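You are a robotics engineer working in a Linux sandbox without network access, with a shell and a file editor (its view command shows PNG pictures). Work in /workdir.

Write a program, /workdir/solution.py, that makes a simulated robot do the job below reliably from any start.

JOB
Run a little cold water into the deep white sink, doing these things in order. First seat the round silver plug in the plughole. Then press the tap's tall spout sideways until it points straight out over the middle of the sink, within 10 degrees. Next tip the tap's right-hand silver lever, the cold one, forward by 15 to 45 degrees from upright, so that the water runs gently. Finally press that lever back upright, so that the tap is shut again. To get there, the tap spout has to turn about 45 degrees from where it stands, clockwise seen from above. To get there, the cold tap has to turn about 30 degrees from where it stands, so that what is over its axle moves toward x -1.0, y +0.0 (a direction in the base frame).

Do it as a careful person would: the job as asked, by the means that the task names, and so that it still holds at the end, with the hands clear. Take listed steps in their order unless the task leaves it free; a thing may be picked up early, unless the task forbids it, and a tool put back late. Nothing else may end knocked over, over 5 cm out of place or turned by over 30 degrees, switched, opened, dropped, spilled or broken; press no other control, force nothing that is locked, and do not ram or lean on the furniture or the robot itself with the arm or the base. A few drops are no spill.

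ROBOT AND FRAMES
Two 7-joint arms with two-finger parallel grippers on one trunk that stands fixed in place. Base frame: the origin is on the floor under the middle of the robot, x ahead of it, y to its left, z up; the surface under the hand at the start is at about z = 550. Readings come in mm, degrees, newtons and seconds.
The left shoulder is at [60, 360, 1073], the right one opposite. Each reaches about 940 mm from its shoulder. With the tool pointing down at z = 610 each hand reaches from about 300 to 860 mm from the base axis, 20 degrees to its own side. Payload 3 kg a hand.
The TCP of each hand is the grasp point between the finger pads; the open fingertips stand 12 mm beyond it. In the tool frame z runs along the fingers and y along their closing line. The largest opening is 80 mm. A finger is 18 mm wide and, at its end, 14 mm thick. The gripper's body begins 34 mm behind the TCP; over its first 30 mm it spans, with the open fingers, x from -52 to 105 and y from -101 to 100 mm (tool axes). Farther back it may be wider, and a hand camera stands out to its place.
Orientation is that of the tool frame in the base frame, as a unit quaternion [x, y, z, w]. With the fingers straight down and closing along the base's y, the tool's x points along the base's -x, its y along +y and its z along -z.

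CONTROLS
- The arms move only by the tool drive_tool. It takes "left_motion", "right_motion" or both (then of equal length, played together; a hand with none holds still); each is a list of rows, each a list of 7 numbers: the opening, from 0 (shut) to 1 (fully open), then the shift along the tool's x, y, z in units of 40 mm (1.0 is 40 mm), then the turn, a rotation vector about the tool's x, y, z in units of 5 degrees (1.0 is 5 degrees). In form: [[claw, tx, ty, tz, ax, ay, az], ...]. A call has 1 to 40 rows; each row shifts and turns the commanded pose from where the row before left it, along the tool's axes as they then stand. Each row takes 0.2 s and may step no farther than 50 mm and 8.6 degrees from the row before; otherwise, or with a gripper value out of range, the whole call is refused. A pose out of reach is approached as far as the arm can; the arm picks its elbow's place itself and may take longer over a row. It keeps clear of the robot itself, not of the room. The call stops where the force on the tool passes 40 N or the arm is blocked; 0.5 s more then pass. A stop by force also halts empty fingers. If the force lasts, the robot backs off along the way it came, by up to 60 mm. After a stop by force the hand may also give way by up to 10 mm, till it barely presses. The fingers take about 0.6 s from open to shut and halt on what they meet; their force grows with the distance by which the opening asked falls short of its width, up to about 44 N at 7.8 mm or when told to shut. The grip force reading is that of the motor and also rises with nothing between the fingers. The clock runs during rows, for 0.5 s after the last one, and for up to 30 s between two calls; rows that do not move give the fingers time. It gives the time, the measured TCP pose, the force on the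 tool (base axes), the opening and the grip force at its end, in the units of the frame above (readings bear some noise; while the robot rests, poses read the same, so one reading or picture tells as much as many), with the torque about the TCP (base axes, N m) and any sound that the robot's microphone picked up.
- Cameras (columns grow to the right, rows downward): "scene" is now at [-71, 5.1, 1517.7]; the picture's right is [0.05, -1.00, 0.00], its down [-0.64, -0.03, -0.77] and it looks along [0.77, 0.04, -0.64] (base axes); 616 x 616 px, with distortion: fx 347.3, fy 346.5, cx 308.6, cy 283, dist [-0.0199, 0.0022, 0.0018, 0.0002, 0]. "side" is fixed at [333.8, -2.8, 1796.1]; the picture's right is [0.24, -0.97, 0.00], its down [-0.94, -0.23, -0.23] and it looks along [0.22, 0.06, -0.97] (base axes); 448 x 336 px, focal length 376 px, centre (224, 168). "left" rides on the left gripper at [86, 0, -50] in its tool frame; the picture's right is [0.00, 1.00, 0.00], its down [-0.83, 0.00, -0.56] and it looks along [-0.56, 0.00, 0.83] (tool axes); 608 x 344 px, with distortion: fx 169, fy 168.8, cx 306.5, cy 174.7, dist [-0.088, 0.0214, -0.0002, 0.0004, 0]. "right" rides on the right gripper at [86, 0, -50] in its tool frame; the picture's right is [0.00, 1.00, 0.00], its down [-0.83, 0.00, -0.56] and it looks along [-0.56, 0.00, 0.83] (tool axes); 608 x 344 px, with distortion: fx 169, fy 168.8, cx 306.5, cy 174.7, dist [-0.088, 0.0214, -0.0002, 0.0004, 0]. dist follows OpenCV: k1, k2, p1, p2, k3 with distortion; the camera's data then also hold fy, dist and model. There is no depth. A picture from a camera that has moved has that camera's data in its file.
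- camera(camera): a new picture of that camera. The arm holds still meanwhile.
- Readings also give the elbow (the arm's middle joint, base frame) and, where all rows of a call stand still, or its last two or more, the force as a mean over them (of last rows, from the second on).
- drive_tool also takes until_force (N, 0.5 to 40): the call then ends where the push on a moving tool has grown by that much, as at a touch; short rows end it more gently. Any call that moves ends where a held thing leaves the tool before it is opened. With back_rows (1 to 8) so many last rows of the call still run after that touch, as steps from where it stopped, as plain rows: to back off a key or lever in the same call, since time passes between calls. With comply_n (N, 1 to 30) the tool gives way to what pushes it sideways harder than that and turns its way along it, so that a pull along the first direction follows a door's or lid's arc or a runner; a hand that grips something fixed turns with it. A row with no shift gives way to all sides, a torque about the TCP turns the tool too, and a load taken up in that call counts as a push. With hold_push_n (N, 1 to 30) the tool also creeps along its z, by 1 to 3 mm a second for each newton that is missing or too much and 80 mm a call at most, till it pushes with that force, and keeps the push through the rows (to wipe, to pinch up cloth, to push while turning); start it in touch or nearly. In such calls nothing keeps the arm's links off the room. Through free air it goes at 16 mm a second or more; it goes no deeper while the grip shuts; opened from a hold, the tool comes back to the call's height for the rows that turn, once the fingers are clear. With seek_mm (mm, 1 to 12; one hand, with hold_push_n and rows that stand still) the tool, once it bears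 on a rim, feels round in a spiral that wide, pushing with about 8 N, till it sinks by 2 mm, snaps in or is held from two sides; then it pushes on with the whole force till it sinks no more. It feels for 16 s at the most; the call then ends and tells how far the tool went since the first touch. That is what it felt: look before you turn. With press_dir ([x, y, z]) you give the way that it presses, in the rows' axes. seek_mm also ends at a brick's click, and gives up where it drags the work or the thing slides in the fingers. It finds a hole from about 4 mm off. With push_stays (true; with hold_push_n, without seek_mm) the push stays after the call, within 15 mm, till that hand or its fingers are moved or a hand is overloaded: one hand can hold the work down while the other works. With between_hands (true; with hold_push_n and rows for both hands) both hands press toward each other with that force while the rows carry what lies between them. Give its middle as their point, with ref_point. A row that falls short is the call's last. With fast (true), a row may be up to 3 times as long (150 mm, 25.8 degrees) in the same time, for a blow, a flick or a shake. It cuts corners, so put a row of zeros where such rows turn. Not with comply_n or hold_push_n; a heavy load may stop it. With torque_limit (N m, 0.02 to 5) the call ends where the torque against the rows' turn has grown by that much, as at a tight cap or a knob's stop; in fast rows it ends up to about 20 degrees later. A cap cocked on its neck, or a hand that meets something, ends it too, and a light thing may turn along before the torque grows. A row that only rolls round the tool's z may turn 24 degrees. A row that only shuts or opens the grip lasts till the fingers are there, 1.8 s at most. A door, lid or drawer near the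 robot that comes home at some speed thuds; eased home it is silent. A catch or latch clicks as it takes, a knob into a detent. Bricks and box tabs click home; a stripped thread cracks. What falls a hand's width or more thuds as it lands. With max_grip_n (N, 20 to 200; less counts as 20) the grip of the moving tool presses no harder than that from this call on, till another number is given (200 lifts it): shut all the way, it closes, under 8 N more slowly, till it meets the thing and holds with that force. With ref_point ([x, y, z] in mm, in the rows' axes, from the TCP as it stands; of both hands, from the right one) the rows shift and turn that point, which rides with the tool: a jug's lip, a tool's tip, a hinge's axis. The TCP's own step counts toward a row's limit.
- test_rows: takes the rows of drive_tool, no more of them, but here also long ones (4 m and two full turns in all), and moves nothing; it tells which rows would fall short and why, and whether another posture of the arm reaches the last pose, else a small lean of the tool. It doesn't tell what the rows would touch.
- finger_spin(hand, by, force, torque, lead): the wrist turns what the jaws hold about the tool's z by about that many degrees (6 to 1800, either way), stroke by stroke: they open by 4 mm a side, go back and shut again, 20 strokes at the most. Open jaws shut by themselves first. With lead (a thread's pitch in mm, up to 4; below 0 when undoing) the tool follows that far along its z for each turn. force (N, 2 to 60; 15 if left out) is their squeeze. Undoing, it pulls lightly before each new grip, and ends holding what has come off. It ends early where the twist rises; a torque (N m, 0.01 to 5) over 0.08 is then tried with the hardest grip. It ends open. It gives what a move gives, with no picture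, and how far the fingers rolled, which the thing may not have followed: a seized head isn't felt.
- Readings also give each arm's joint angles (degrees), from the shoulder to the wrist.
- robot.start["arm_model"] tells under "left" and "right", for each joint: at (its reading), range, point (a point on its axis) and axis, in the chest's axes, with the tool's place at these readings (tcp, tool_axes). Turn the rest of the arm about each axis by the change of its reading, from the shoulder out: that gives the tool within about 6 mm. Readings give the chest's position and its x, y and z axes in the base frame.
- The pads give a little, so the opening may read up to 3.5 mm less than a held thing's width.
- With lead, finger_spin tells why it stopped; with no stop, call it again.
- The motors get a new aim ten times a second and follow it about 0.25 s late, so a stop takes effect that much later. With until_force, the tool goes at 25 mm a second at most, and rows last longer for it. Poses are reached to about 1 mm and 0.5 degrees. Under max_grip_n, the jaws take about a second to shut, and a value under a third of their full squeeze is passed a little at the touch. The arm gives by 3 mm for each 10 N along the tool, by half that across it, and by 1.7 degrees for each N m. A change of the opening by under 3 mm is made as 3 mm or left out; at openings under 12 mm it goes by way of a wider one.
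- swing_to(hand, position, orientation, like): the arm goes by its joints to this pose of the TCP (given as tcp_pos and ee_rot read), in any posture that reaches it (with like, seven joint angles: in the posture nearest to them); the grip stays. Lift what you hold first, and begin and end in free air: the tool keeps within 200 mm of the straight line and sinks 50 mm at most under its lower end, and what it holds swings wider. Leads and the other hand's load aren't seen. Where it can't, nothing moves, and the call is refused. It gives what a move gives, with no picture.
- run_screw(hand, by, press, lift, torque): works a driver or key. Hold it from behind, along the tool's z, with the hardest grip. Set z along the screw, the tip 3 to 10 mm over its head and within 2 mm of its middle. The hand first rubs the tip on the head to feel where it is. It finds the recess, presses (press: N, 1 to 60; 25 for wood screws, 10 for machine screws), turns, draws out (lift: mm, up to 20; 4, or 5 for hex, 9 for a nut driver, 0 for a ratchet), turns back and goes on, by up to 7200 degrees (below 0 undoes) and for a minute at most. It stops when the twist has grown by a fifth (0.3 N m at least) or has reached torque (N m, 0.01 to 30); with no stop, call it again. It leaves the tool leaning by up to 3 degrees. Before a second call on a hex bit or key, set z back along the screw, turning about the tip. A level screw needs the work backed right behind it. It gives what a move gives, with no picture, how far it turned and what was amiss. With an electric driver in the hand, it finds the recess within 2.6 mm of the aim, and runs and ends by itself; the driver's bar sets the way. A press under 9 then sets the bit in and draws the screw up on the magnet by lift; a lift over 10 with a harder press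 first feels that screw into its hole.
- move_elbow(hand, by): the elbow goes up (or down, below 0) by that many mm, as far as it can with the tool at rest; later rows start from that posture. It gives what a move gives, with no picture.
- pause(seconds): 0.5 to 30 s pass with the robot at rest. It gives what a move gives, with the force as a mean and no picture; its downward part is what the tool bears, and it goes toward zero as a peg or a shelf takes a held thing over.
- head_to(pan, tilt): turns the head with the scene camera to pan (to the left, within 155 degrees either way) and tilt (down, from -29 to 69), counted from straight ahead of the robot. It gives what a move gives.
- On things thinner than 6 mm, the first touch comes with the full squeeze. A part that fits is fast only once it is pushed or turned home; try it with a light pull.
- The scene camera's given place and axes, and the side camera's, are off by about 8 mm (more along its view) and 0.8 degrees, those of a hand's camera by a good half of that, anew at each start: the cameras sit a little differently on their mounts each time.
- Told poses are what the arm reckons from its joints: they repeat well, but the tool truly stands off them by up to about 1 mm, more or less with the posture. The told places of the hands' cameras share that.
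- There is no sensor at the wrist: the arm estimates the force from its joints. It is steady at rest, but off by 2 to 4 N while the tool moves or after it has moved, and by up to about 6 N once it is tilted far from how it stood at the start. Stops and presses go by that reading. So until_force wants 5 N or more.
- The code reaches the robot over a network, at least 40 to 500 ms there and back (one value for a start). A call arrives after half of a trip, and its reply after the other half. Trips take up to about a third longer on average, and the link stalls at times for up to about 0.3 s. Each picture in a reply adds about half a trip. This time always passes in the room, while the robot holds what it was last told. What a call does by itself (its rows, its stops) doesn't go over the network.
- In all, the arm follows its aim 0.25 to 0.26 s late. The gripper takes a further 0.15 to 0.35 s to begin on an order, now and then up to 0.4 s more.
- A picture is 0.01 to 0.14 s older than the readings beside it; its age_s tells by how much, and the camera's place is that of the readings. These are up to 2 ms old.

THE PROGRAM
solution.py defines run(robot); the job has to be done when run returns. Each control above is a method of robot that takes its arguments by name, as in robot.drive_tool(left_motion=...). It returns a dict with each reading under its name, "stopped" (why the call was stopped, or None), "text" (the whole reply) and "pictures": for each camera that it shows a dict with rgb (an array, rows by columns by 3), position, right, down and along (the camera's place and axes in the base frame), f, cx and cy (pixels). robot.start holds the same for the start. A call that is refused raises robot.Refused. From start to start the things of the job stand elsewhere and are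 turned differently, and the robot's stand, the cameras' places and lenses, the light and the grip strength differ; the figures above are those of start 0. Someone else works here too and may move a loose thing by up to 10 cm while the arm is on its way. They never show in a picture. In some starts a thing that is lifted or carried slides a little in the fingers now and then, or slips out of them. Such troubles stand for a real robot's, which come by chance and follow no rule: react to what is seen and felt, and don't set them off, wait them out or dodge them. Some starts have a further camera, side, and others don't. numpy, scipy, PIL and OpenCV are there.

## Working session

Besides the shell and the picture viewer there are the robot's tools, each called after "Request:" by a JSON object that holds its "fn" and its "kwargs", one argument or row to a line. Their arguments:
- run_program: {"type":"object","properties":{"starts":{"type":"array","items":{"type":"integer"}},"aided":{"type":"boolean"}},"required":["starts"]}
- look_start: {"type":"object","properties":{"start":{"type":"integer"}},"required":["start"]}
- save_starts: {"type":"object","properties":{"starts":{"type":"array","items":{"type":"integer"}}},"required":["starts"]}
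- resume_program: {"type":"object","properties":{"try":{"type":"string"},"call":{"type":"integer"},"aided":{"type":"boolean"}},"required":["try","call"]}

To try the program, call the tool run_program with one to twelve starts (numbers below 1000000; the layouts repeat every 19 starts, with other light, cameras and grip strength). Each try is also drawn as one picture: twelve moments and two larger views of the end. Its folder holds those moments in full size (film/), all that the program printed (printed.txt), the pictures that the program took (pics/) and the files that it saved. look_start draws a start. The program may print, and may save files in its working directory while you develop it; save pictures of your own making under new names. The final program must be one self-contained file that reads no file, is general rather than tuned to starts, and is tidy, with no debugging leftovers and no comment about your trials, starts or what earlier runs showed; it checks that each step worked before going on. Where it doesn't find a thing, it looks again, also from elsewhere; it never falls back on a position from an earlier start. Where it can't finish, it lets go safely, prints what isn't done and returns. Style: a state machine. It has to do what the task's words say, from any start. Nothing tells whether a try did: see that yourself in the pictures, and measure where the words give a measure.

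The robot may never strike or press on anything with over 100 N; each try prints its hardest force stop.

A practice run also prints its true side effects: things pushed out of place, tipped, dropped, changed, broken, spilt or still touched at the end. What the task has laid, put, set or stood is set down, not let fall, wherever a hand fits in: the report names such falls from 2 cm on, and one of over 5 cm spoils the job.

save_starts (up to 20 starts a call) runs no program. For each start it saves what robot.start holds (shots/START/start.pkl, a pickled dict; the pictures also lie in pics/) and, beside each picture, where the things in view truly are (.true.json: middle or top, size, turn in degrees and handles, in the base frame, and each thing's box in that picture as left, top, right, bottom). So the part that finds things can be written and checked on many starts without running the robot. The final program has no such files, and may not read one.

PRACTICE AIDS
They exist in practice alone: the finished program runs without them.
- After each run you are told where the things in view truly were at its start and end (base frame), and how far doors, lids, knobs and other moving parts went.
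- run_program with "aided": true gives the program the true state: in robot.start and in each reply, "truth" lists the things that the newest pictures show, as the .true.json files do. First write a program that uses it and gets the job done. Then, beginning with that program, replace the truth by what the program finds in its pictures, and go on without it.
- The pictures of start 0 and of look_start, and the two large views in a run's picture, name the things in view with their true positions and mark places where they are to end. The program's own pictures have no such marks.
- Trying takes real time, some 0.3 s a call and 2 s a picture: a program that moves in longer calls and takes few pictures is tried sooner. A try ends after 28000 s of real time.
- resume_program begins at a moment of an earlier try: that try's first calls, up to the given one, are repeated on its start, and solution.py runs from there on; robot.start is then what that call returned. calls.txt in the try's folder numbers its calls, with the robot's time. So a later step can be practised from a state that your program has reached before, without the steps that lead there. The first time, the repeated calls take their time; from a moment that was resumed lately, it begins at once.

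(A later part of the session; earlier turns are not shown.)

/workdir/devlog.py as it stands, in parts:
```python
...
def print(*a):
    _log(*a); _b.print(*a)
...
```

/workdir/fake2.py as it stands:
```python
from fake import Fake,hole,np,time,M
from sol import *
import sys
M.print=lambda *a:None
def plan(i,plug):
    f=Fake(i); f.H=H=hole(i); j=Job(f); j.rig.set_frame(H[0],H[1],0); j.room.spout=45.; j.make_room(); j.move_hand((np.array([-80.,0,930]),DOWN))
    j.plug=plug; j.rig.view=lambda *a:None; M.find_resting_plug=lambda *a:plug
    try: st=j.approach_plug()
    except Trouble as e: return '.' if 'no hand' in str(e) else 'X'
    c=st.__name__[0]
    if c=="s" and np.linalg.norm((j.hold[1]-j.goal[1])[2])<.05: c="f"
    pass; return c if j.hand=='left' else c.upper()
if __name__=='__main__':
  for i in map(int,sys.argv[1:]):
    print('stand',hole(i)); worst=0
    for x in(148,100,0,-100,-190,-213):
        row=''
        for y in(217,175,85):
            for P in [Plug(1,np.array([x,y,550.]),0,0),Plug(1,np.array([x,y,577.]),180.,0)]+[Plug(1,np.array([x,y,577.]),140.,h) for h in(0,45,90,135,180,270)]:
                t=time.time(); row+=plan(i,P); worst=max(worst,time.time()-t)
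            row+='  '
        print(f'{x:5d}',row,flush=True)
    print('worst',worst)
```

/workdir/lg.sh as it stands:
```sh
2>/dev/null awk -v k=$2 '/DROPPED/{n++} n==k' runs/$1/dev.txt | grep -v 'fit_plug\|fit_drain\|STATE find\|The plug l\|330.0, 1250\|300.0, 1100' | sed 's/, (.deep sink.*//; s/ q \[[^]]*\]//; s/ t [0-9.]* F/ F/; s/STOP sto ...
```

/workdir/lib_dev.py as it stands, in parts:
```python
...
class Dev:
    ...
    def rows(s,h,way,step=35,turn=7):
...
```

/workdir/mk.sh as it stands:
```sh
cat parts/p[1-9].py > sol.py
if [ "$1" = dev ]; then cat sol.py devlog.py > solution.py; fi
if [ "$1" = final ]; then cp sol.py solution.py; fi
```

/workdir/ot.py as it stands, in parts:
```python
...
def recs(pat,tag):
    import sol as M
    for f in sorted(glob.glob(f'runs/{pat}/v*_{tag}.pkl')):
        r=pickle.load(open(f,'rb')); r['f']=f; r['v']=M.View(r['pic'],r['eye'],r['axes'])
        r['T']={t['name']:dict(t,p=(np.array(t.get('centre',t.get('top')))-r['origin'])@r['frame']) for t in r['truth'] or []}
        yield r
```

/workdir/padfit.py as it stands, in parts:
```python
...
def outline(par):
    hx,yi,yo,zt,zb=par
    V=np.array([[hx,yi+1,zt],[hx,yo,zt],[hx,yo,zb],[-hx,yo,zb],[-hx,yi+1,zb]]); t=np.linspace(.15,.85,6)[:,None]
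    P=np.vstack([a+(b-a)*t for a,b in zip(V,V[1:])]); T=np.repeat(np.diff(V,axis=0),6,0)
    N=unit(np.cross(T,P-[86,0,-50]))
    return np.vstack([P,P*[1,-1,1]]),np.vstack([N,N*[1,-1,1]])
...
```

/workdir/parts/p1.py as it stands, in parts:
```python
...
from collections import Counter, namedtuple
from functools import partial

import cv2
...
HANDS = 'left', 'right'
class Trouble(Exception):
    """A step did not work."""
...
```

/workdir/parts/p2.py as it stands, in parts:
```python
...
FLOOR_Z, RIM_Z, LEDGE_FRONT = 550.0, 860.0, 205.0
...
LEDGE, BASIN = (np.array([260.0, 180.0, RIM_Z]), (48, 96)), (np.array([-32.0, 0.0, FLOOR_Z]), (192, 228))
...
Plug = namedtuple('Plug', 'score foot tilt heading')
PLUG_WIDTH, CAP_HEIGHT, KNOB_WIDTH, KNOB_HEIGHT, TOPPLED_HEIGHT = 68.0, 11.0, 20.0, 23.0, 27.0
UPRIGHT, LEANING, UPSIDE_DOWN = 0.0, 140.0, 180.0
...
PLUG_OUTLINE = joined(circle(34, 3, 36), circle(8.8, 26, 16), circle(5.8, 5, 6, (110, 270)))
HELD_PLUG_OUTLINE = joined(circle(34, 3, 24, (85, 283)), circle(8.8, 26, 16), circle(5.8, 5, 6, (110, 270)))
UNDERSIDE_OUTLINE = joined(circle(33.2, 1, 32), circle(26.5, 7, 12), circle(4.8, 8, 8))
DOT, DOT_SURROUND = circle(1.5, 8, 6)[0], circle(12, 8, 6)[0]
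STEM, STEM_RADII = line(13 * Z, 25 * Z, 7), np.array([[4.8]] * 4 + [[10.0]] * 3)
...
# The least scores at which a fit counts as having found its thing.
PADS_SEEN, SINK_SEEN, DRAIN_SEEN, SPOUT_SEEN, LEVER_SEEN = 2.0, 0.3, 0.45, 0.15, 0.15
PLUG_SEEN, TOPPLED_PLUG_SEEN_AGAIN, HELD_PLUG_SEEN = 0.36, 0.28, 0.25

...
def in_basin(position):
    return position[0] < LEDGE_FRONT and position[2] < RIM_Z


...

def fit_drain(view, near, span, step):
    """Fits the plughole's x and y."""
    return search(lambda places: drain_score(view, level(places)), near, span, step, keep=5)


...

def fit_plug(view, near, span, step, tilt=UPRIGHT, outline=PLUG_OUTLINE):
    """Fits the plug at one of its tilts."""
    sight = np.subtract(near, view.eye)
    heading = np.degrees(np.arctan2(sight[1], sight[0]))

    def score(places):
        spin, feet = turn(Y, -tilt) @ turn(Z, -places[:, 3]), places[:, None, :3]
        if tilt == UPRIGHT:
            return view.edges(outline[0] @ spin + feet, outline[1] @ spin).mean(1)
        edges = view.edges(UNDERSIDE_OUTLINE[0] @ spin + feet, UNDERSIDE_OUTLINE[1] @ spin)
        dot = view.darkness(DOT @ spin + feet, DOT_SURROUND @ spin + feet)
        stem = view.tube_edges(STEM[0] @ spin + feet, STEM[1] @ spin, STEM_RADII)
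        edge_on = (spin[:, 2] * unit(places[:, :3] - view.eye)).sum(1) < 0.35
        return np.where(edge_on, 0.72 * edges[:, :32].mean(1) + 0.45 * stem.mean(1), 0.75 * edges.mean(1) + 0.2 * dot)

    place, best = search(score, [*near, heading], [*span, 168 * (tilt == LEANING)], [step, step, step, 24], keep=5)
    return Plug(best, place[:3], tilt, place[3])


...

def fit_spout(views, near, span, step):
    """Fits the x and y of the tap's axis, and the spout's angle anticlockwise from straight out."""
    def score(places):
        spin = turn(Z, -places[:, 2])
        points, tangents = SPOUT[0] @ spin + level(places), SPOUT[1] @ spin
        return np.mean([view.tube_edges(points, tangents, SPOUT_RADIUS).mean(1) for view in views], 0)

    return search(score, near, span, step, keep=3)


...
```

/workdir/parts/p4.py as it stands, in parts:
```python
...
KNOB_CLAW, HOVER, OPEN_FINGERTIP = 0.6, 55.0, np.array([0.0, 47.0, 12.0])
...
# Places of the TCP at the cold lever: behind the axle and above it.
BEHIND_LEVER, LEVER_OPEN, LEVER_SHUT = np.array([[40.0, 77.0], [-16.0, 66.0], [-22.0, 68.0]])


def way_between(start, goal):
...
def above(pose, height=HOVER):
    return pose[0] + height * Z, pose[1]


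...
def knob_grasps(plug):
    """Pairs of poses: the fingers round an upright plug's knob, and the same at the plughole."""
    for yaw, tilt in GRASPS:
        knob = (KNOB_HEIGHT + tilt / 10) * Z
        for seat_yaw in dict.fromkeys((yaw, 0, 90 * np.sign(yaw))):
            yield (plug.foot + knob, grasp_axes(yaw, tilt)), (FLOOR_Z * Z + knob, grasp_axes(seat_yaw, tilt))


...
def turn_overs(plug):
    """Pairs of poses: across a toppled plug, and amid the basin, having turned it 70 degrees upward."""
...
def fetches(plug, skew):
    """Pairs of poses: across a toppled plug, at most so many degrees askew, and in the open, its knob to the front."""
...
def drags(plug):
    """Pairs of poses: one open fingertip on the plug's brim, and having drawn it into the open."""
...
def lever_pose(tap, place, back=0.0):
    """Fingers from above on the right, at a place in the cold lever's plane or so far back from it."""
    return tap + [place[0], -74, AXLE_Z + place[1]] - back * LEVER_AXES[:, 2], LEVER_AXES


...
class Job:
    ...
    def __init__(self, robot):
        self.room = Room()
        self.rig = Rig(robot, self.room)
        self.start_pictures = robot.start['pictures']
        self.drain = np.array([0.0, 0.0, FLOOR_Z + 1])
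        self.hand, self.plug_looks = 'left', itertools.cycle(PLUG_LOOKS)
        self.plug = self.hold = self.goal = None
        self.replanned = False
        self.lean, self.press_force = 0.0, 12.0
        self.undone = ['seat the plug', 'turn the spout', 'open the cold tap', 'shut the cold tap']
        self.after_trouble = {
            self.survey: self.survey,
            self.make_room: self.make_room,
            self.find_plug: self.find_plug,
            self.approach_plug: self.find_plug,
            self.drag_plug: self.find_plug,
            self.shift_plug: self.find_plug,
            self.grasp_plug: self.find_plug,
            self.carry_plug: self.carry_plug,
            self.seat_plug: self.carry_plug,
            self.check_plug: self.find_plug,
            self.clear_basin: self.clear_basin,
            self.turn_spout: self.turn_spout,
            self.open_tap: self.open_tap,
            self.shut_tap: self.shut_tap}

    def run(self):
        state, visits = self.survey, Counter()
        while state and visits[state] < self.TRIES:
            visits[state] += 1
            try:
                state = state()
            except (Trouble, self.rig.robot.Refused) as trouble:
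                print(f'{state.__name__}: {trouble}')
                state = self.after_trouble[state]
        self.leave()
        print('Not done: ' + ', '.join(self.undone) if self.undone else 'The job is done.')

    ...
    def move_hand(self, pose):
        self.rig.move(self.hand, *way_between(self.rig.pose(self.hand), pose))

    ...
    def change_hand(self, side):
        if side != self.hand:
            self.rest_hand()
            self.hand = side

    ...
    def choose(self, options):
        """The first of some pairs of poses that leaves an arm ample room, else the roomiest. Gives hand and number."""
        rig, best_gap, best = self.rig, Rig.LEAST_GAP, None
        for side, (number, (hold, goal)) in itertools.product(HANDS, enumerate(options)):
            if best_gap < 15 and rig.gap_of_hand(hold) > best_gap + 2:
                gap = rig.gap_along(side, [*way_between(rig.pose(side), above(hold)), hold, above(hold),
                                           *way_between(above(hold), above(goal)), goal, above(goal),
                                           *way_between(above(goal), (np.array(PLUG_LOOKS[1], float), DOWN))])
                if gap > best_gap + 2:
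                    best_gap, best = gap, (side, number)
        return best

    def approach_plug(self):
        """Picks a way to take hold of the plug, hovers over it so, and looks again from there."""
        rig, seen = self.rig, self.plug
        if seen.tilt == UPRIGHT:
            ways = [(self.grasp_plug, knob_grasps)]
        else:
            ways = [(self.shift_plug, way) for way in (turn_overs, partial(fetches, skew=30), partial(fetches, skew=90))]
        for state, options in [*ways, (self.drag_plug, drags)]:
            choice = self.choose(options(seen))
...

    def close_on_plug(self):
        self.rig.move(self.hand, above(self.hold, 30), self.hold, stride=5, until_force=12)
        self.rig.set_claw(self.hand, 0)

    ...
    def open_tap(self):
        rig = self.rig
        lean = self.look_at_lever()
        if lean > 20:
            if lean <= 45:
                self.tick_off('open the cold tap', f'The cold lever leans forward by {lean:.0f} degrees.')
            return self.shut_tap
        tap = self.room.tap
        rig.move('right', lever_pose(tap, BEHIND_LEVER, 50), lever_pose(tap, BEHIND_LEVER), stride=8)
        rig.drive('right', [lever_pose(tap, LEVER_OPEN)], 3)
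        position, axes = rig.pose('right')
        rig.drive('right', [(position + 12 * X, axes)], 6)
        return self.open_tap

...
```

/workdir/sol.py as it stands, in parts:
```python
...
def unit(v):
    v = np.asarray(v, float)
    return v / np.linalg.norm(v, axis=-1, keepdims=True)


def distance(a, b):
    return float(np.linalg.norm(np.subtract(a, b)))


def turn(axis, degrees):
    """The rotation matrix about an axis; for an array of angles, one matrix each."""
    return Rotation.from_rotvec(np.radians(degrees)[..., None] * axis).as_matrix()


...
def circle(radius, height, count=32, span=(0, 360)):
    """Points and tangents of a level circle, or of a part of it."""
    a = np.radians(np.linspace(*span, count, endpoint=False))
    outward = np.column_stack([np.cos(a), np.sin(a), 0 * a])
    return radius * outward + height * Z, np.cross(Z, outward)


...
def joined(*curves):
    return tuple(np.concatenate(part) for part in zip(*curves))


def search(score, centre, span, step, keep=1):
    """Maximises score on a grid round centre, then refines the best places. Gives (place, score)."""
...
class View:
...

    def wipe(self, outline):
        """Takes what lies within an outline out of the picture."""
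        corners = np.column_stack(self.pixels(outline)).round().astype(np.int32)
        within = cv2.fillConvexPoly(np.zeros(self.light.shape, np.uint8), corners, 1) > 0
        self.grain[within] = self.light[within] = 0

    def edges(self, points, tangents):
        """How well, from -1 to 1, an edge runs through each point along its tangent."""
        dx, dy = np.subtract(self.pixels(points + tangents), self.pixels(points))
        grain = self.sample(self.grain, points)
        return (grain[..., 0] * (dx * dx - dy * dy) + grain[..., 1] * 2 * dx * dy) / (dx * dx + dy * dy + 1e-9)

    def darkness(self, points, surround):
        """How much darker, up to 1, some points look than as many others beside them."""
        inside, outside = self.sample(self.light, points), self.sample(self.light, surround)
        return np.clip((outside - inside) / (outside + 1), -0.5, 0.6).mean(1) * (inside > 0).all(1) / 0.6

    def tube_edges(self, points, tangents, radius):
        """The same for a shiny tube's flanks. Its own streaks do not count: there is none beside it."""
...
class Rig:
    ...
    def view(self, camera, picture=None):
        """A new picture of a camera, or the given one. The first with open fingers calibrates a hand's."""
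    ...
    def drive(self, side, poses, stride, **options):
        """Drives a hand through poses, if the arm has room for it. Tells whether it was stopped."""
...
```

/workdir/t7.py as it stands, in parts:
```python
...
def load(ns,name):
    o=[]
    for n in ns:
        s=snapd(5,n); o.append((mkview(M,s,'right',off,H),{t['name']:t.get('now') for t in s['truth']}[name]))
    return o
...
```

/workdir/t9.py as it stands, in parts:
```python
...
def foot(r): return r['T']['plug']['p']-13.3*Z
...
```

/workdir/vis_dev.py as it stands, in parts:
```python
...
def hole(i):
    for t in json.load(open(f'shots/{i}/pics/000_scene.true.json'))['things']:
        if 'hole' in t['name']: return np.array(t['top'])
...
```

Request:
{"fn": "run_program", "kwargs": {
  "starts": [47,48,49,50],
  "aided": true
}}

```text
start 47: the program ran to its end; ended at 353 s after 135 calls; force stops 0; side effects: none; picture: runs/018_start47/film.png
truly, at the start (base frame, mm): plug middle [734.0, 170.0, 873.0], turned -90.0 degrees; deep sink plug hole top [465.0, -50.0, 550.0], turned -90.0 degrees; tap spout middle [682.0, -105.0, 1130.0], turned to 45.0 degrees (shut 0.0, open 60.0); cold tap middle [737.0, -114.0, 931.0], turned to -0.0 degrees (shut 0.0, open 85.0)
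truly, at the end (base frame, mm): plug middle [429.0, -71.0, 563.0], turned -105.0 degrees; deep sink plug hole top [465.0, -50.0, 550.0], turned -90.0 degrees; tap spout middle [682.0, -105.0, 1130.0], turned to 45.0 degrees (shut 0.0, open 60.0); cold tap middle [737.0, -114.0, 931.0], turned to -0.0 degrees (shut 0.0, open 85.0); hot tap middle [737.0, 13.0, 931.0], turned to 0.0 degrees (shut 0.0, open 85.0); mangle pressure screw middle [770.0, -580.0, 1201.0], turned to 0.0 degrees (shut 0.0, open 270.0); detergent cupboard left door middle [510.0, -561.0, 510.0], turned to 0.0 degrees (shut 0.0, open 105.0); mangle roller yoke middle [770.0, -580.0, 1092.0], slid to 0.0 (shut 0.0, open 4.0)
truly, parts that move: tap spout turns from 0 (shut) to 60 (open) degrees: 45 at the start, 45 to 45 on the way, 45 at the end; cold tap turns from 0 (shut) to 85 (open) degrees: -0 at the start, -0 to -0 on the way, -0 at the end; mangle pressure screw turns from 0 (shut) to 270 (open) degrees: 0 at the start, 0 to 0 on the way, 0 at the end; mangle roller yoke slides from 0 (shut) to 4 (open) mm: 0 at the start, 0 to 0 on the way, 0 at the end; hot tap turns from 0 (shut) to 85 (open) degrees: 0 at the start, 0 to 0 on the way, 0 at the end; detergent cupboard left door turns from 0 (shut) to 105 (open) degrees: 0 at the start, 0 to 0 on the way, 0 at the end
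([62.0, 133.0, 567.0], 139, 135) FAILED fasfasfad!fad!f!fad!fas!fas! 330 ([-33.0, -19.0, 563.0], 0, 0)

start 48: the program ran to its end; ended at 785 s after 299 calls; force stops 1, the hardest at 44 N; side effects: deep sink drain plug was dropped, not set down; picture: runs/018_start48/film.png
truly, at the start (base frame, mm): plug middle [734.0, 220.0, 873.0], turned -90.0 degrees; deep sink plug hole top [465.0, 0.0, 550.0], turned -90.0 degrees; tap spout middle [682.0, -55.0, 1130.0], turned to 45.0 degrees (shut 0.0, open 60.0); cold tap middle [737.0, -64.0, 931.0], turned to -0.0 degrees (shut 0.0, open 85.0); heated airer switch middle [577.0, 330.0, 1416.0], turned to -10.0 degrees (shut -10.0, open 10.0); mangle pressure screw middle [770.0, -530.0, 1201.0], turned to 0.0 degrees (shut 0.0, open 270.0)
truly, at the end (base frame, mm): plug middle [466.0, 0.0, 564.0], turned -103.0 degrees; deep sink plug hole top [465.0, 0.0, 550.0], turned -90.0 degrees; tap spout middle [682.0, -55.0, 1130.0], turned to 45.0 degrees (shut 0.0, open 60.0); cold tap middle [737.0, -64.0, 931.0], turned to -0.0 degrees (shut 0.0, open 85.0); hot tap middle [737.0, 63.0, 931.0], turned to 0.0 degrees (shut 0.0, open 85.0); mangle pressure screw middle [770.0, -530.0, 1201.0], turned to 0.0 degrees (shut 0.0, open 270.0); mangle roller yoke middle [770.0, -530.0, 1092.0], slid to 0.0 (shut 0.0, open 4.0)
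truly, parts that move: tap spout turns from 0 (shut) to 60 (open) degrees: 45 at the start, 45 to 45 on the way, 45 at the end; cold tap turns from 0 (shut) to 85 (open) degrees: -0 at the start, -0 to -0 on the way, -0 at the end; heated airer switch turns from -10 (shut) to 10 (open) degrees: -10 at the start, -10 to -10 on the way, -10 at the end; mangle pressure screw turns from 0 (shut) to 270 (open) degrees: 0 at the start, 0 to 0 on the way, 0 at the end; mangle roller yoke slides from 0 (shut) to 4 (open) mm: 0 at the start, 0 to 0 on the way, 0 at the end; hot tap turns from 0 (shut) to 85 (open) degrees: 0 at the start, 0 to 0 on the way, 0 at the end; detergent cupboard left door turns from 0 (shut) to 105 (open) degrees: 0 at the start, 0 to 0 on the way, 0 at the end
([-115.0, 172.0, 563.0], 0, 0) ok fad!fagcsch 93 
([-38.0, 76.0, 567.0], 140, 108) ok fasfagcsch 70 
([81.0, 65.0, 567.0], 139, 18) ok faasfasfagcsch 135 
([-24.0, 236.0, 567.0], 140, 80) ok fasfasfagcsch 114 
([6.0, 189.0, 563.0], 0, 0) ok fagcsch 38 
([47.0, 206.0, 567.0], 139, -100) ok faas!fas!fasfasfagcsch 183

start 49: the program ran to its end; ended at 783 s after 314 calls; force stops 1, the hardest at 40 N; side effects: deep sink drain plug was dropped, not set down; picture: runs/018_start49/film.png
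truly, at the start (base frame, mm): plug middle [784.0, 120.0, 873.0], turned -90.0 degrees; deep sink plug hole top [515.0, -100.0, 550.0], turned -90.0 degrees; tap spout middle [732.0, -155.0, 1130.0], turned to 45.0 degrees (shut 0.0, open 60.0); cold tap middle [787.0, -164.0, 931.0], turned to -0.0 degrees (shut 0.0, open 85.0); hot tap middle [787.0, -36.0, 931.0], turned to 0.0 degrees (shut 0.0, open 85.0)
truly, at the end (base frame, mm): plug middle [515.0, -100.0, 564.0], turned -109.0 degrees; deep sink plug hole top [515.0, -100.0, 550.0], turned -90.0 degrees; tap spout middle [732.0, -155.0, 1130.0], turned to 45.0 degrees (shut 0.0, open 60.0); cold tap middle [787.0, -164.0, 931.0], turned to -0.0 degrees (shut 0.0, open 85.0); hot tap middle [787.0, -36.0, 931.0], turned to 0.0 degrees (shut 0.0, open 85.0); mangle pressure screw middle [820.0, -630.0, 1201.0], turned to 0.0 degrees (shut 0.0, open 270.0); mangle roller yoke middle [820.0, -630.0, 1092.0], slid to 0.0 (shut 0.0, open 4.0)
truly, parts that move: tap spout turns from 0 (shut) to 60 (open) degrees: 45 at the start, 45 to 45 on the way, 45 at the end; cold tap turns from 0 (shut) to 85 (open) degrees: -0 at the start, -0 to -0 on the way, -0 at the end; hot tap turns from 0 (shut) to 85 (open) degrees: 0 at the start, 0 to 0 on the way, 0 at the end; mangle pressure screw turns from 0 (shut) to 270 (open) degrees: 0 at the start, 0 to 0 on the way, 0 at the end; mangle roller yoke slides from 0 (shut) to 4 (open) mm: 0 at the start, 0 to 0 on the way, 0 at the end
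([-196.0, 169.0, 563.0], 0, 0) ok fadfag!fadfagcsch 160 
([82.0, 187.0, 563.0], 0, 0) ok fagcsch 39 
([157.0, 142.0, 563.0], 0, 0) ok fadfagcsch 68 
([-157.0, 34.0, 567.0], 140, -121) ok fas!fasfagc!cfagcsch 137 
([-126.0, -3.0, 563.0], 0, 0) ok fagcsch 40 
([70.0, 198.0, 563.0], 180, 0) ok faas!fasfasfagcsch 193

start 50: the program ran to its end; ended at 364 s after 138 calls; force stops 0; side effects: deep sink drain plug tipped; deep sink drain plug was dropped, not set down; picture: runs/018_start50/film.png
truly, at the start (base frame, mm): plug middle [734.0, 220.0, 873.0], turned -90.0 degrees; deep sink plug hole top [465.0, 0.0, 550.0], turned -90.0 degrees; tap spout middle [682.0, -55.0, 1130.0], turned to 45.0 degrees (shut 0.0, open 60.0); cold tap middle [737.0, -64.0, 931.0], turned to -0.0 degrees (shut 0.0, open 85.0); heated airer switch middle [577.0, 330.0, 1416.0], turned to -10.0 degrees (shut -10.0, open 10.0); hot tap middle [737.0, 64.0, 931.0], turned to 0.0 degrees (shut 0.0, open 85.0)
truly, at the end (base frame, mm): plug middle [437.0, -82.0, 583.0], turned 12.0 degrees; deep sink plug hole top [465.0, 0.0, 550.0], turned -90.0 degrees; tap spout middle [682.0, -55.0, 1130.0], turned to 45.0 degrees (shut 0.0, open 60.0); cold tap middle [737.0, -64.0, 931.0], turned to -0.0 degrees (shut 0.0, open 85.0); hot tap middle [737.0, 64.0, 931.0], turned to 0.0 degrees (shut 0.0, open 85.0); mangle roller yoke middle [770.0, -530.0, 1092.0], slid to 0.0 (shut 0.0, open 4.0)
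truly, parts that move: tap spout turns from 0 (shut) to 60 (open) degrees: 45 at the start, 45 to 45 on the way, 45 at the end; cold tap turns from 0 (shut) to 85 (open) degrees: -0 at the start, -0 to -0 on the way, -0 at the end; heated airer switch turns from -10 (shut) to 10 (open) degrees: -10 at the start, -10 to -10 on the way, -10 at the end; hot tap turns from 0 (shut) to 85 (open) degrees: 0 at the start, 0 to 0 on the way, 0 at the end; mangle pressure screw turns from 0 (shut) to 270 (open) degrees: 0 at the start, 0 to 0 on the way, 0 at the end; mangle roller yoke slides from 0 (shut) to 4 (open) mm: 0 at the start, 0 to 0 on the way, 0 at the end; detergent cupboard left door turns from 0 (shut) to 105 (open) degrees: 0 at the start, 0 to 0 on the way, 0 at the end
([-21.0, 185.0, 563.0], 0, 0) ok fagcsch 41 
([102.0, -57.0, 567.0], 139, -80) FAILED fasfa!f!fa!f!f!f!f! 265 ([-22.0, -81.0, 583.0], 90, 103)
```

```bash
cd /workdir; sh lg.sh 018_start47 1 2>/dev/null | grep -v 'l to\|r to\|STATE appr' | head -60; echo; sh lg.sh 018_start50 2 2>/dev/null | head -24
```

```text
DROPPED ([62.0, 133.0, 567.0], 139, 135)
    TRUTH 7 [('plug', [62.2, 133.0, 567.0], 139)
    find_resting_plug (0.48, [64.9, 125.4, 577.0], 140.0, -236)
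    TRUTH 8 [('plug', [62.2, 133.0, 567.0], 139)
    find_resting_plug (0.43, [66.8, 126.7, 577.0], 140.0, 132)
STATE shift_plug right
The plug has toppled; setting it down afresh.
    TRUTH 9 [('plug', [-7.9, 81.1, 567.0], 139)
    find_resting_plug (0.41, [-1.4, 81.4, 577.0], 140.0, -170)
    TRUTH 10 [('plug', [-7.9, 81.1, 567.0], 139)
    find_resting_plug (0.66, [-0.2, 84.5, 577.0], 140.0, 193)
STATE shift_plug left
The plug has toppled; setting it down afresh.
    TRUTH 11 [('plug', [-33.1, -18.8, 563.0], 0)
    find_resting_plug None
    TRUTH 12 [('plug', [-33.1, -18.8, 563.0], 0)
    find_resting_plug None
    TRUTH 13 [('plug', [-33.1, -18.8, 563.0], 0)
    find_resting_plug None
    TRUTH 14 [('plug', [-33.1, -18.8, 563.0], 0)
    find_resting_plug (0.37, [159.1, -140.1, 577.0], 140.0, 182)
    TRUTH 15 [('plug', [-33.1, -18.8, 563.0], 0)
    find_resting_plug (0.36, [164.1, -127.1, 577.0], 140.0, -179)
STATE drag_plug left
TROUBLE drag_plug the hand felt nothing below it
    TRUTH 16 [('plug', [-33.1, -18.8, 563.0], 0)
    find_resting_plug None
    TRUTH 17 [('plug', [-33.1, -18.8, 563.0], 0)
    find_resting_plug None
    TRUTH 18 [('plug', [-33.1, -18.8, 563.0], 0)
    find_resting_plug None
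    TRUTH 19 [('plug', [-33.1, -18.8, 563.0], 0)
    find_resting_plug None
    TRUTH 20 [('plug', [-33.1, -18.8, 563.0], 0)
    find_resting_plug None
    TRUTH 21 [('plug', [-33.1, -18.8, 563.0], 0)
    find_resting_plug (0.39, [164.9, -147.9, 577.0], 140.0, 179)
    TRUTH 22 [('plug', [-33.1, -18.8, 563.0], 0)
    find_resting_plug (0.32, [163.2, -126.3, 577.0], 140.0, -179)
STATE drag_plug left
TROUBLE drag_plug the hand felt nothing below it
    TRUTH 23 [('plug', [-33.1, -18.8, 563.0], 0)
    find_resting_plug None
    TRUTH 24 [('plug', [-33.1, -18.8, 563.0], 0)
    find_resting_plug None
    TRUTH 25 [('plug', [-33.1, -18.8, 563.0], 0)
    find_resting_plug None
    TRUTH 26 [('plug', [-33.1, -18.8, 563.0], 0)
    find_resting_plug None
    TRUTH 27 [('plug', [-33.1, -18.8, 563.0], 0)
    find_resting_plug None
    TRUTH 28 [('plug', [-33.1, -18.8, 563.0], 0)
    find_resting_plug None
TROUBLE find_plug the plug is not in sight
    TRUTH 29 [('plug', [-33.1, -18.8, 563.0], 0)
    find_resting_plug None
    TRUTH 30 [('plug', [-33.1, -18.8, 563.0], 0)
    find_resting_plug None
    TRUTH 31 [('plug', [-33.1, -18.8, 563.0], 0)
    find_resting_plug None

DROPPED ([102.0, -57.0, 567.0], 139, -80)
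   l to [-60.6, 0.4, 938.0] at [-60.4, 0.4, 937.8] gap 41.7 F [1.4, 0.0, 0.4] op 79.9   
   l to [-80.0, 0.0, 930.0] at [-80.8, -0.6, 929.8] gap 38.9 F [1.5, 1.2, -0.7] op 79.9   
    TRUTH 12 [('plug', [101.6, -57.0, 567.0], 139)
    find_resting_plug (0.38, [99.1, -51.0, 577.0], 140.0, -73)
STATE approach_plug left
   l to [98.6, -50.8, 634.1] at [98.4, -51.7, 634.9] gap 12.0 F [-1.7, 0.5, -2.4] op 79.9   
    TRUTH 13 [('plug', [101.6, -57.0, 567.0], 139)
    find_resting_plug (0.68, [99.4, -46.4, 577.0], 140.0, -79)
STATE shift_plug left
The plug has toppled; setting it down afresh.
   l to [99.0, -46.2, 579.1] at [99.4, -45.6, 578.8] gap 8.4 F [-0.1, 0.7, -1.6] op 79.9 {'until_force': 12}  
   l to [100.2, -45.6, 628.0] at [99.1, -45.8, 626.5] gap inf F [-0.8, 1.4, -2.9] op 6.8   
   l to [0.0, -85.0, 634.1] at [-0.0, -85.3, 634.3] gap 17.5 F [-0.1, -0.4, 0.9] op 6.8   
   l to [0.0, -85.0, 595.1] at [0.4, -85.2, 595.9] gap 13.6 F [0.6, -0.9, 1.3] op 6.8   
   l to [0.0, -85.0, 567.1] at [-0.7, -85.8, 580.1] gap 13.8 F [0.4, -0.3, 1.9] op 6.8 {'until_force': 7}  row 14 (left hand):  changed by as much as was asked; the  
   l to [-0.4, -85.1, 628.0] at [-0.8, -85.0, 627.7] gap inf F [0.3, 0.7, -0.2] op 79.9   
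   l to [-70.0, 170.0, 960.0] at [-70.3, 168.0, 960.8] gap 23.5 F [0.1, 0.5, -0.3] op 79.9   
    TRUTH 14 [('plug', [-22.3, -80.5, 583.0], 90)
    find_resting_plug None
   l to [-40.0, 60.0, 800.0] at [-40.1, 60.8, 799.3] gap inf F [0.1, 1.1, -0.2] op 79.9   
    TRUTH 15 [('plug', [-22.3, -80.5, 583.0], 90)
    find_resting_plug None
   l to [120.0, 60.0, 1000.0] at [120.1, 59.7, 999.8] gap 41.6 F [-0.6, 2.2, 0.0] op 79.9   
```

```bash
cd /workdir && python - <<'E'
p=open('parts/p1.py').read()
old=p[p.index("    def wipe(self"):p.index("    def edges(self")]
p=p.replace(old,'')
open('parts/p1.py','w').write(p)
p=open('parts/p2.py').read()
old=p[p.index("def fit_plug("):p.index("def fit_spout(")]
new='''def toppled_plug_score(view, spin, feet):
    """Seen from below, the plug shows its rings and the dot; seen edge-on, its rim and the stem."""
    rim, rings = (view.edges(points @ spin + feet, tangents @ spin).mean(1) for points, tangents in (RIM, INNER_RINGS))
    dot = view.darkness(DOT @ spin + feet, DOT_SURROUND @ spin + feet)
    stem = view.tube_edges(STEM[0] @ spin + feet, STEM[1] @ spin, STEM_RADII).mean(1)
    edge_on = (spin[:, 2] * unit(feet[:, 0] - view.eye)).sum(1) < 0.35
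    return np.where(edge_on, W[0] * rim + W[1] * stem, 0.46 * rim + 0.29 * rings + 0.2 * dot)


W=.72,.45
def fit_plug(view, near, span, step, tilt=UPRIGHT, outline=PLUG_OUTLINE, drain=None):
    """Fits the plug at one of its tilts, but not in line with an open drain that is given."""
    sight = np.subtract(near, view.eye)
    heading = np.degrees(np.arctan2(sight[1], sight[0]))

    def score(places):
        spin, feet = turn(Y, -tilt) @ turn(Z, -places[:, 3]), places[:, None, :3]
        if tilt == UPRIGHT:
            values = view.edges(outline[0] @ spin + feet, outline[1] @ spin).mean(1)
        else:
            values = toppled_plug_score(view, spin, feet)
        if drain is not None:
            beside = np.linalg.norm(np.cross(unit(feet[:, 0] - view.eye), drain - view.eye), axis=1)
            values[beside < (22 if tilt == UPRIGHT else 40)] = -1
        return values

    place, best = search(score, [*near, heading], [*span, 168 * (tilt == LEANING)], [step, step, step, 24], keep=5)
    return Plug(best, place[:3], tilt, place[3])


def find_resting_plug(view, regions, step, least=PLUG_SEEN):
    """The plug in one of some regions (middle and reach of a surface), or None. In the basin it may have toppled."""
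    drain, score = fit_drain(view, [0, 0], 24, 2)
    drain = np.append(drain, FLOOR_Z) if score > DRAIN_UNCOVERED else None
    fits = [fit_plug(view, middle + TOPPLED_HEIGHT * (tilt != UPRIGHT) * Z, [*reach, 0], step, tilt, drain=drain)
            for middle, reach in regions
            for tilt in ((UPRIGHT, LEANING, UPSIDE_DOWN) if in_basin(middle) else (UPRIGHT,))]
    best = max(fits, key=lambda plug: plug.score)
    return best if best.score > least else None


'''
p=p.replace(old,new)
p=p.replace("UNDERSIDE_OUTLINE = joined(circle(33.2, 1, 32), circle(26.5, 7, 12), circle(4.8, 8, 8))","RIM, INNER_RINGS = circle(33.2, 1, 32), joined(circle(26.5, 7, 12), circle(4.8, 8, 8))")
p=p.replace("PADS_SEEN, SINK_SEEN, DRAIN_SEEN, SPOUT_SEEN, LEVER_SEEN = 2.0, 0.3, 0.45, 0.15, 0.15","PADS_SEEN, SINK_SEEN, SPOUT_SEEN, LEVER_SEEN = 2.0, 0.3, 0.15, 0.15\nDRAIN_SEEN, DRAIN_UNCOVERED = 0.45, 0.55")
open('parts/p2.py','w').write(p)
E
sh mk.sh; cat > tv4.py <<'E'
from ot import *
from sol import *
import sol as M
M.W=eval(sys.argv[1]); rows=[]
for tag in('find_plug','approach_plug'):
  for n,r in enumerate(recs('01[5678]_*',tag)):
    t=r['T'].get('plug')
    if t is None or t['p'][2]>600 or abs(t['tilt']-90)<10: continue
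    if tag=='find_plug' and n%2: continue
    v=r['v']; near=tag=='approach_plug'
    if near and distance(r['pose'][0][:2],t['p'][:2])>100: continue
    f=find_resting_plug(v,[(np.append(t['p'][:2]+[3,-2],550),(24,24))],1.5,0) if near else find_resting_plug(v,(LEDGE,BASIN),3,0)
    if f is None: continue
    rows.append((r['f'],near,t['tilt'],f.tilt,f.score,distance(f.foot[:2],t['p'][:2]),distance(t['p'][:2],[0,0]),fit_drain(v,[0,0],24,2)[1]))
pickle.dump(rows,open(sys.argv[2],'wb'))
E
(timeout 570 python tv4.py "(.72,.45)" my/r0.pkl & timeout 570 python tv4.py "(.5,.65)" my/r1.pkl; wait)
cat > tv5.py <<'E'
import pickle,numpy as np,sys
for fn in sys.argv[1:]:
    R=pickle.load(open(fn,'rb')); print(fn)
    for near in(0,1):
        A=[r for r in R if r[1]==near]
        good=[r for r in A if r[5]<25]; bad=[r for r in A if r[5]>=25]
        for nm,G in(('upright',[r for r in good if r[2]<30]),('toppled',[r for r in good if r[2]>30])):
            s=np.sort([r[4] for r in G]); print(' near' if near else ' far',nm,len(G),'low',s[:8].round(2),'n>.36',(s>.36).sum(),'class wrong',[(r[0][9:20],r[2],r[3],round(r[4],2)) for r in G if abs(r[2]-r[3])>10])
        print('   false',len(bad),[(r[0][9:20],round(r[4],2),round(r[7],2)) for r in sorted(bad,key=lambda r:-r[4])[:6]])
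    print('  on drain',[(round(r[6]),round(r[7],2),round(r[4],2),round(r[5])) for r in R if 6<r[6]<60])
    print('  open drain low',np.sort([r[7] for r in R if r[6]>90 and not r[1]])[:12].round(2))
E
python tv5.py my/r0.pkl my/r1.pkl
```

```text
my/r0.pkl
 far upright 51 low [0.24 0.27 0.29 0.32 0.33 0.33 0.35 0.35] n>.36 41 class wrong []
 far toppled 34 low [0.37 0.37 0.38 0.4  0.41 0.42 0.46 0.46] n>.36 34 class wrong []
   false 18 [('start45/v44', 0.45, 0.43), ('start47/v44', 0.43, 0.51), ('start48/v10', 0.4, 0.94), ('start42/v31', 0.39, 0.94), ('start42/v29', 0.37, 0.93), ('start43/v37', 0.29, 0.88)]
 near upright 81 low [0.36 0.41 0.41 0.42 0.43 0.43 0.44 0.45] n>.36 81 class wrong [('start42/v28', 0, 180.0, 0.52), ('start42/v47', 0, 180.0, 0.54)]
 near toppled 65 low [0.3  0.36 0.37 0.37 0.37 0.38 0.41 0.42] n>.36 63 class wrong [('start48/v54', 139, 180.0, 0.3)]
   false 0 []
  on drain [(8, 0.24, 0.44, 2), (10, 0.43, 0.45, 32), (38, 0.56, 0.44, 1), (38, 0.56, 0.47, 1), (38, 0.48, 0.43, 1), (38, 0.56, 0.42, 1), (38, 0.56, 0.47, 1), (38, 0.48, 0.42, 1), (38, 0.56, 0.4, 1), (38, 0.56, 0.45, 1), (38, 0.49, 0.43, 1), (38, 0.56, 0.4, 2), (38, 0.55, 0.45, 1), (38, 0.48, 0.44, 1), (38, 0.56, 0.4, 0), (38, 0.55, 0.43, 1), (38, 0.51, 0.43, 38), (38, 0.56, 0.42, 1), (20, 0.47, 0.42, 3), (20, 0.45, 0.39, 4), (7, 0.12, 0.58, 1), (8, 0.09, 0.61, 1), (8, 0.36, 0.49, 0), (10, 0.46, 0.48, 5), (10, 0.35, 0.52, 2), (20, 0.36, 0.59, 0), (7, 0.12, 0.55, 2), (52, 0.65, 0.37, 13), (6, 0.2, 0.57, 1), (7, 0.21, 0.59, 1)]
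  open drain low [0.78 0.79 0.8  0.81 0.81 0.81 0.82 0.82 0.82 0.84 0.84 0.84]
my/r1.pkl
 far upright 52 low [0.24 0.27 0.29 0.3  0.33 0.33 0.35 0.35] n>.36 42 class wrong []
 far toppled 34 low [0.37 0.37 0.38 0.4  0.41 0.42 0.45 0.46] n>.36 34 class wrong []
   false 17 [('start45/v44', 0.45, 0.43), ('start47/v44', 0.43, 0.51), ('start42/v28', 0.38, 0.86), ('start42/v31', 0.31, 0.94), ('start42/v09', 0.29, 0.84), ('start45/v24', 0.25, 0.87)]
 near upright 81 low [0.36 0.41 0.41 0.42 0.43 0.43 0.44 0.45] n>.36 81 class wrong [('start42/v28', 0, 180.0, 0.52), ('start42/v47', 0, 180.0, 0.54)]
 near toppled 65 low [0.28 0.32 0.35 0.38 0.38 0.38 0.39 0.4 ] n>.36 62 class wrong [('start48/v19', 140, 180.0, 0.32)]
   false 0 []
  on drain [(8, 0.24, 0.44, 2), (10, 0.43, 0.45, 32), (38, 0.56, 0.44, 1), (38, 0.56, 0.47, 1), (38, 0.48, 0.43, 1), (38, 0.56, 0.42, 1), (38, 0.56, 0.47, 1), (38, 0.48, 0.42, 1), (38, 0.56, 0.4, 1), (38, 0.56, 0.45, 1), (38, 0.49, 0.43, 1), (38, 0.56, 0.4, 2), (38, 0.55, 0.45, 1), (38, 0.48, 0.44, 1), (38, 0.56, 0.4, 0), (38, 0.55, 0.43, 1), (38, 0.51, 0.43, 38), (38, 0.56, 0.42, 1), (20, 0.47, 0.42, 3), (20, 0.45, 0.39, 4), (7, 0.12, 0.58, 1), (8, 0.09, 0.61, 1), (8, 0.36, 0.49, 0), (10, 0.46, 0.48, 5), (10, 0.35, 0.52, 2), (20, 0.36, 0.59, 0), (7, 0.12, 0.55, 2), (52, 0.65, 0.4, 13), (6, 0.2, 0.57, 1), (7, 0.21, 0.59, 1)]
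  open drain low [0.78 0.79 0.8  0.81 0.81 0.81 0.82 0.82 0.82 0.84 0.84 0.84]
```

```bash
cd /workdir && python - <<'E'
p=open('parts/p2.py').read()
p=p.replace("W=.72,.45\n","").replace("W[0] * rim + W[1] * stem","0.56 * rim + 0.6 * stem").replace("DRAIN_SEEN, DRAIN_UNCOVERED = 0.45, 0.55","DRAIN_SEEN, DRAIN_UNCOVERED = 0.45, 0.62")
open('parts/p2.py','w').write(p)
E
sh mk.sh; cat > tv6.py <<'E'
from ot import *
from sol import *
up=[];top=[]
for n,r in enumerate(recs('01[5678]_*','approach_plug')):
    t=r['T'].get('plug')
    if t is None or t['p'][2]>600 or abs(t['tilt']-90)<10 or distance(r['pose'][0][:2],t['p'][:2])>100: continue
    s=[fit_plug(r['v'],np.append(t['p'][:2]+[3,-2],550+27*(k>0)),[24,24,0],1.5,k).score for k in(UPRIGHT,LEANING,UPSIDE_DOWN)]
    (up if t['tilt']<30 else top).append(max(s[1:])/s[0])
print(np.sort(up)[-10:].round(2),np.sort(top)[:10].round(2))
E
python tv6.py
```

```text
[0.89 0.9  0.92 0.93 0.94 0.94 0.95 0.97 1.02 1.07] [1.37 1.39 1.42 1.45 1.46 1.46 1.47 1.5  1.52 1.55]
```

```bash
cd /workdir && for f in runs/0{08,09,10,11,12,13,14,15,16,17,18}_*/dev.txt; do echo -n "$(echo $f | cut -c6-16) "; grep -m1 "TRUTH.*plug'," $f | sed "s/.*('plug', \(\[[^]]*\]\).*plug hole', \(\[[^]]*\]\).*/\1 \2/" | cut -c1-60; done 2>/dev/null | awk '{gsub(/[\[\],]/,""); printf "%s %d %d; ", $1, $2-$5, $3-$6}'; echo; grep -l "left the fingers\|stopped on its way" runs/0{08,09,10,11,12,14}_*/printed.txt
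```

```text
008_start2/ 267 222; 008_start3/ 269 219; 008_start4/ 267 221; 008_start5/ 267 221; 008_start6/ 269 219; 008_start7/ 279 182; 008_start8/ 269 220; 008_start9/ 266 222; 009_start10 268 220; 009_start11 267 221; 009_start12 269 219; 009_start13 268 220; 009_start14 270 217; 010_start6/ 269 219; 010_start7/ 265 224; 010_start9/ 266 222; 011_*/dev.t -861 269; 012_start16 268 221; 012_start17 268 220; 012_start18 266 222; 012_start19 267 221; 012_start20 267 222; 012_start21 270 218; 012_start22 269 219; 012_start23 268 221; 012_start24 267 222; 012_start25 268 220; 012_start26 267 221; 013_start27 267 222; 013_start28 269 220; 013_start29 269 218; 013_start30 269 219; 013_start31 256 198; 013_start32 267 221; 013_start33 269 219; 013_start34 264 225; 013_start35 269 219; 013_start36 267 221; 014_start37 267 221; 014_start38 267 221; 014_start39 267 221; 015_start40 253 157; 015_start41 268 220; 015_start42 261 156; 015_start43 268 220; 016_start40 270 218; 016_start42 247 161; 016_start44 258 157; 016_start45 267 222; 017_start40 270 218; 017_start43 268 220; 017_start44 266 165; 017_start46 268 220; 018_start47 269 219; 018_start48 269 219; 018_start49 269 219; 018_start50 268 221; 
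runs/008_start7/printed.txt
runs/012_start23/printed.txt
runs/012_start26/printed.txt
```

```bash
cd /workdir && python - <<'E'
p=open('parts/p2.py').read()
p=p.replace("0.56 * rim + 0.6 * stem, 0.46 * rim + 0.29 * rings + 0.2 * dot","0.5 * rim + 0.6 * stem, 0.4 * rim + 0.25 * rings + 0.17 * dot")
p=p.replace(", step, least=PLUG_SEEN):",", step):").replace("best.score > least","best.score > PLUG_GLIMPSED")
p=p.replace("PLUG_SEEN, TOPPLED_PLUG_SEEN_AGAIN, HELD_PLUG_SEEN = 0.36, 0.28, 0.25","PLUG_GLIMPSED, PLUG_SEEN, HELD_PLUG_SEEN = 0.3, 0.36, 0.25")
open('parts/p2.py','w').write(p)
p=open('parts/p4.py').read()
old=p[p.index("    def approach_plug(self):"):p.index("    def close_on_plug(")]
new='''    def plan(self, plug):
        """The state that can do most for the plug where it lies, the hand for it, and that hand's two poses."""
        if plug.tilt == UPRIGHT:
            ways = [(self.grasp_plug, knob_grasps(plug))]
        else:
            ways = [(self.shift_plug, poses) for poses in (turn_overs(plug), fetches(plug, 30), fetches(plug, 90))]
        if in_basin(plug.foot):
            ways.append((self.drag_plug, drags(plug)))
        for state, options in ways:
            choice = self.choose(options)
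            if choice:
                return (state, *choice)
        raise Trouble('no hand has room at the plug')

    def approach_plug(self):
        """Hovers over the plug, ready to take hold of it, and looks again from there."""
        rig, seen = self.rig, self.plug
        state, side, (position, axes), self.goal = self.plan(seen)
        self.change_hand(side)
        rig.claw[side] = KNOB_CLAW if state == self.grasp_plug else 1.0
        self.move_hand(above((position, axes)))
        surface = np.append(seen.foot[:2], FLOOR_Z if in_basin(seen.foot) else RIM_Z)
        self.plug = plug = find_resting_plug(rig.view(side), [(surface, (24, 24))], 1.5)
        if not plug or (plug.tilt == UPRIGHT and plug.score < PLUG_SEEN):
            raise Trouble('the plug is not where it was seen')
        swung = plug.tilt == LEANING and np.cos(np.radians(plug.heading - seen.heading)) < 0.94
        self.replanning = plug.tilt != seen.tilt or (swung and not self.replanning)
        self.hold = position + plug.foot - seen.foot, axes
        return self.approach_plug if self.replanning else state

'''
p=p.replace(old,new).replace("self.replanned = False","self.replanning = False")
p=p.replace("else the roomiest. Gives hand and number.","else the roomiest, with that arm's side.")
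p=p.replace("for side, (number, (hold, goal)) in itertools.product(HANDS, enumerate(options)):","for side, (hold, goal) in itertools.product(HANDS, options):")
p=p.replace("best_gap, best = gap, (side, number)","best_gap, best = gap, (side, hold, goal)")
p=p.replace('''        while state and visits[state] < self.TRIES:
            visits[state] += 1
            try:
''','''        while state:
            visits[state] += 1
            if visits[state] > self.TRIES:
                state = self.shut_tap if state == self.open_tap else None
                continue
            try:
''')
p=p.replace('''        rig.drive('right', [lever_pose(tap, LEVER_OPEN)], 3)
''','''        self.lean = OPEN_LEAN
        rig.drive('right', [lever_pose(tap, LEVER_OPEN)], 3)
''')
p=p.replace('''[-16.0, 66.0], [-22.0, 68.0]])
''','''[-16.0, 66.0], [-22.0, 68.0]])
OPEN_LEAN = 30.0
''')
open('parts/p4.py','w').write(p)
p=open('parts/p1.py').read()
p=p.replace("from functools import partial\n","")
open('parts/p1.py','w').write(p)
E
sh mk.sh dev; cat > fake3.py <<'E'
from fake2 import *
for i in map(int,sys.argv[1:]):
    print('stand',hole(i))
    for x in(235,250,269,290):
        print(x,' '.join(plan(i,Plug(1,np.array([x,y,860.]),0,0)) for y in(105,120,135,150,170,190,220,245,260)),flush=True)
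E
python - <<'E'
from ot import *
seen={}
for i in range(19):
    try: seen.setdefault(tuple(hole(i)[:2]),i)
    except Exception as e: pass
print(seen)
E
(python fake3.py 0 1 2 > my/m0.txt & python fake3.py 3 4 5 > my/m1.txt; wait); paste my/m0.txt my/m1.txt
```

```text
{(np.float64(465.0), np.float64(0.0)): 0, (np.float64(565.0), np.float64(-100.0)): 1, (np.float64(465.0), np.float64(-100.0)): 2, (np.float64(515.0), np.float64(0.0)): 5, (np.float64(515.0), np.float64(50.0)): 7, (np.float64(565.0), np.float64(0.0)): 8, (np.float64(465.0), np.float64(-50.0)): 9, (np.float64(515.0), np.float64(-100.0)): 11, (np.float64(465.0), np.float64(50.0)): 15}
stand [465.   0. 550.]	stand [ 465. -100.  550.]
235 g g g g g g g g g	235 g g g g g g g g g
250 g g g g g g g g g	250 g g g g g g g g g
269 g g g g g g g g g	269 g g g g g g g g g
290 g g g g g g g g g	290 g g g g g g g g g
stand [ 565. -100.  550.]	stand [ 465. -100.  550.]
235 g g g g g g g g g	235 g g g g g g g g g
250 g g g g g g g g g	250 g g g g g g g g g
269 g g g g g g g g g	269 g g g g g g g g g
290 . g g g g g g g g	290 g g g g g g g g g
stand [ 465. -100.  550.]	stand [515.   0. 550.]
235 g g g g g g g g g	235 g g g g g g g g g
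250 g g g g g g g g g	250 g g g g g g g g g
269 g g g g g g g g g	269 g g g g g g g g g
290 g g g g g g g g g	290 g g g g g g g g g
```

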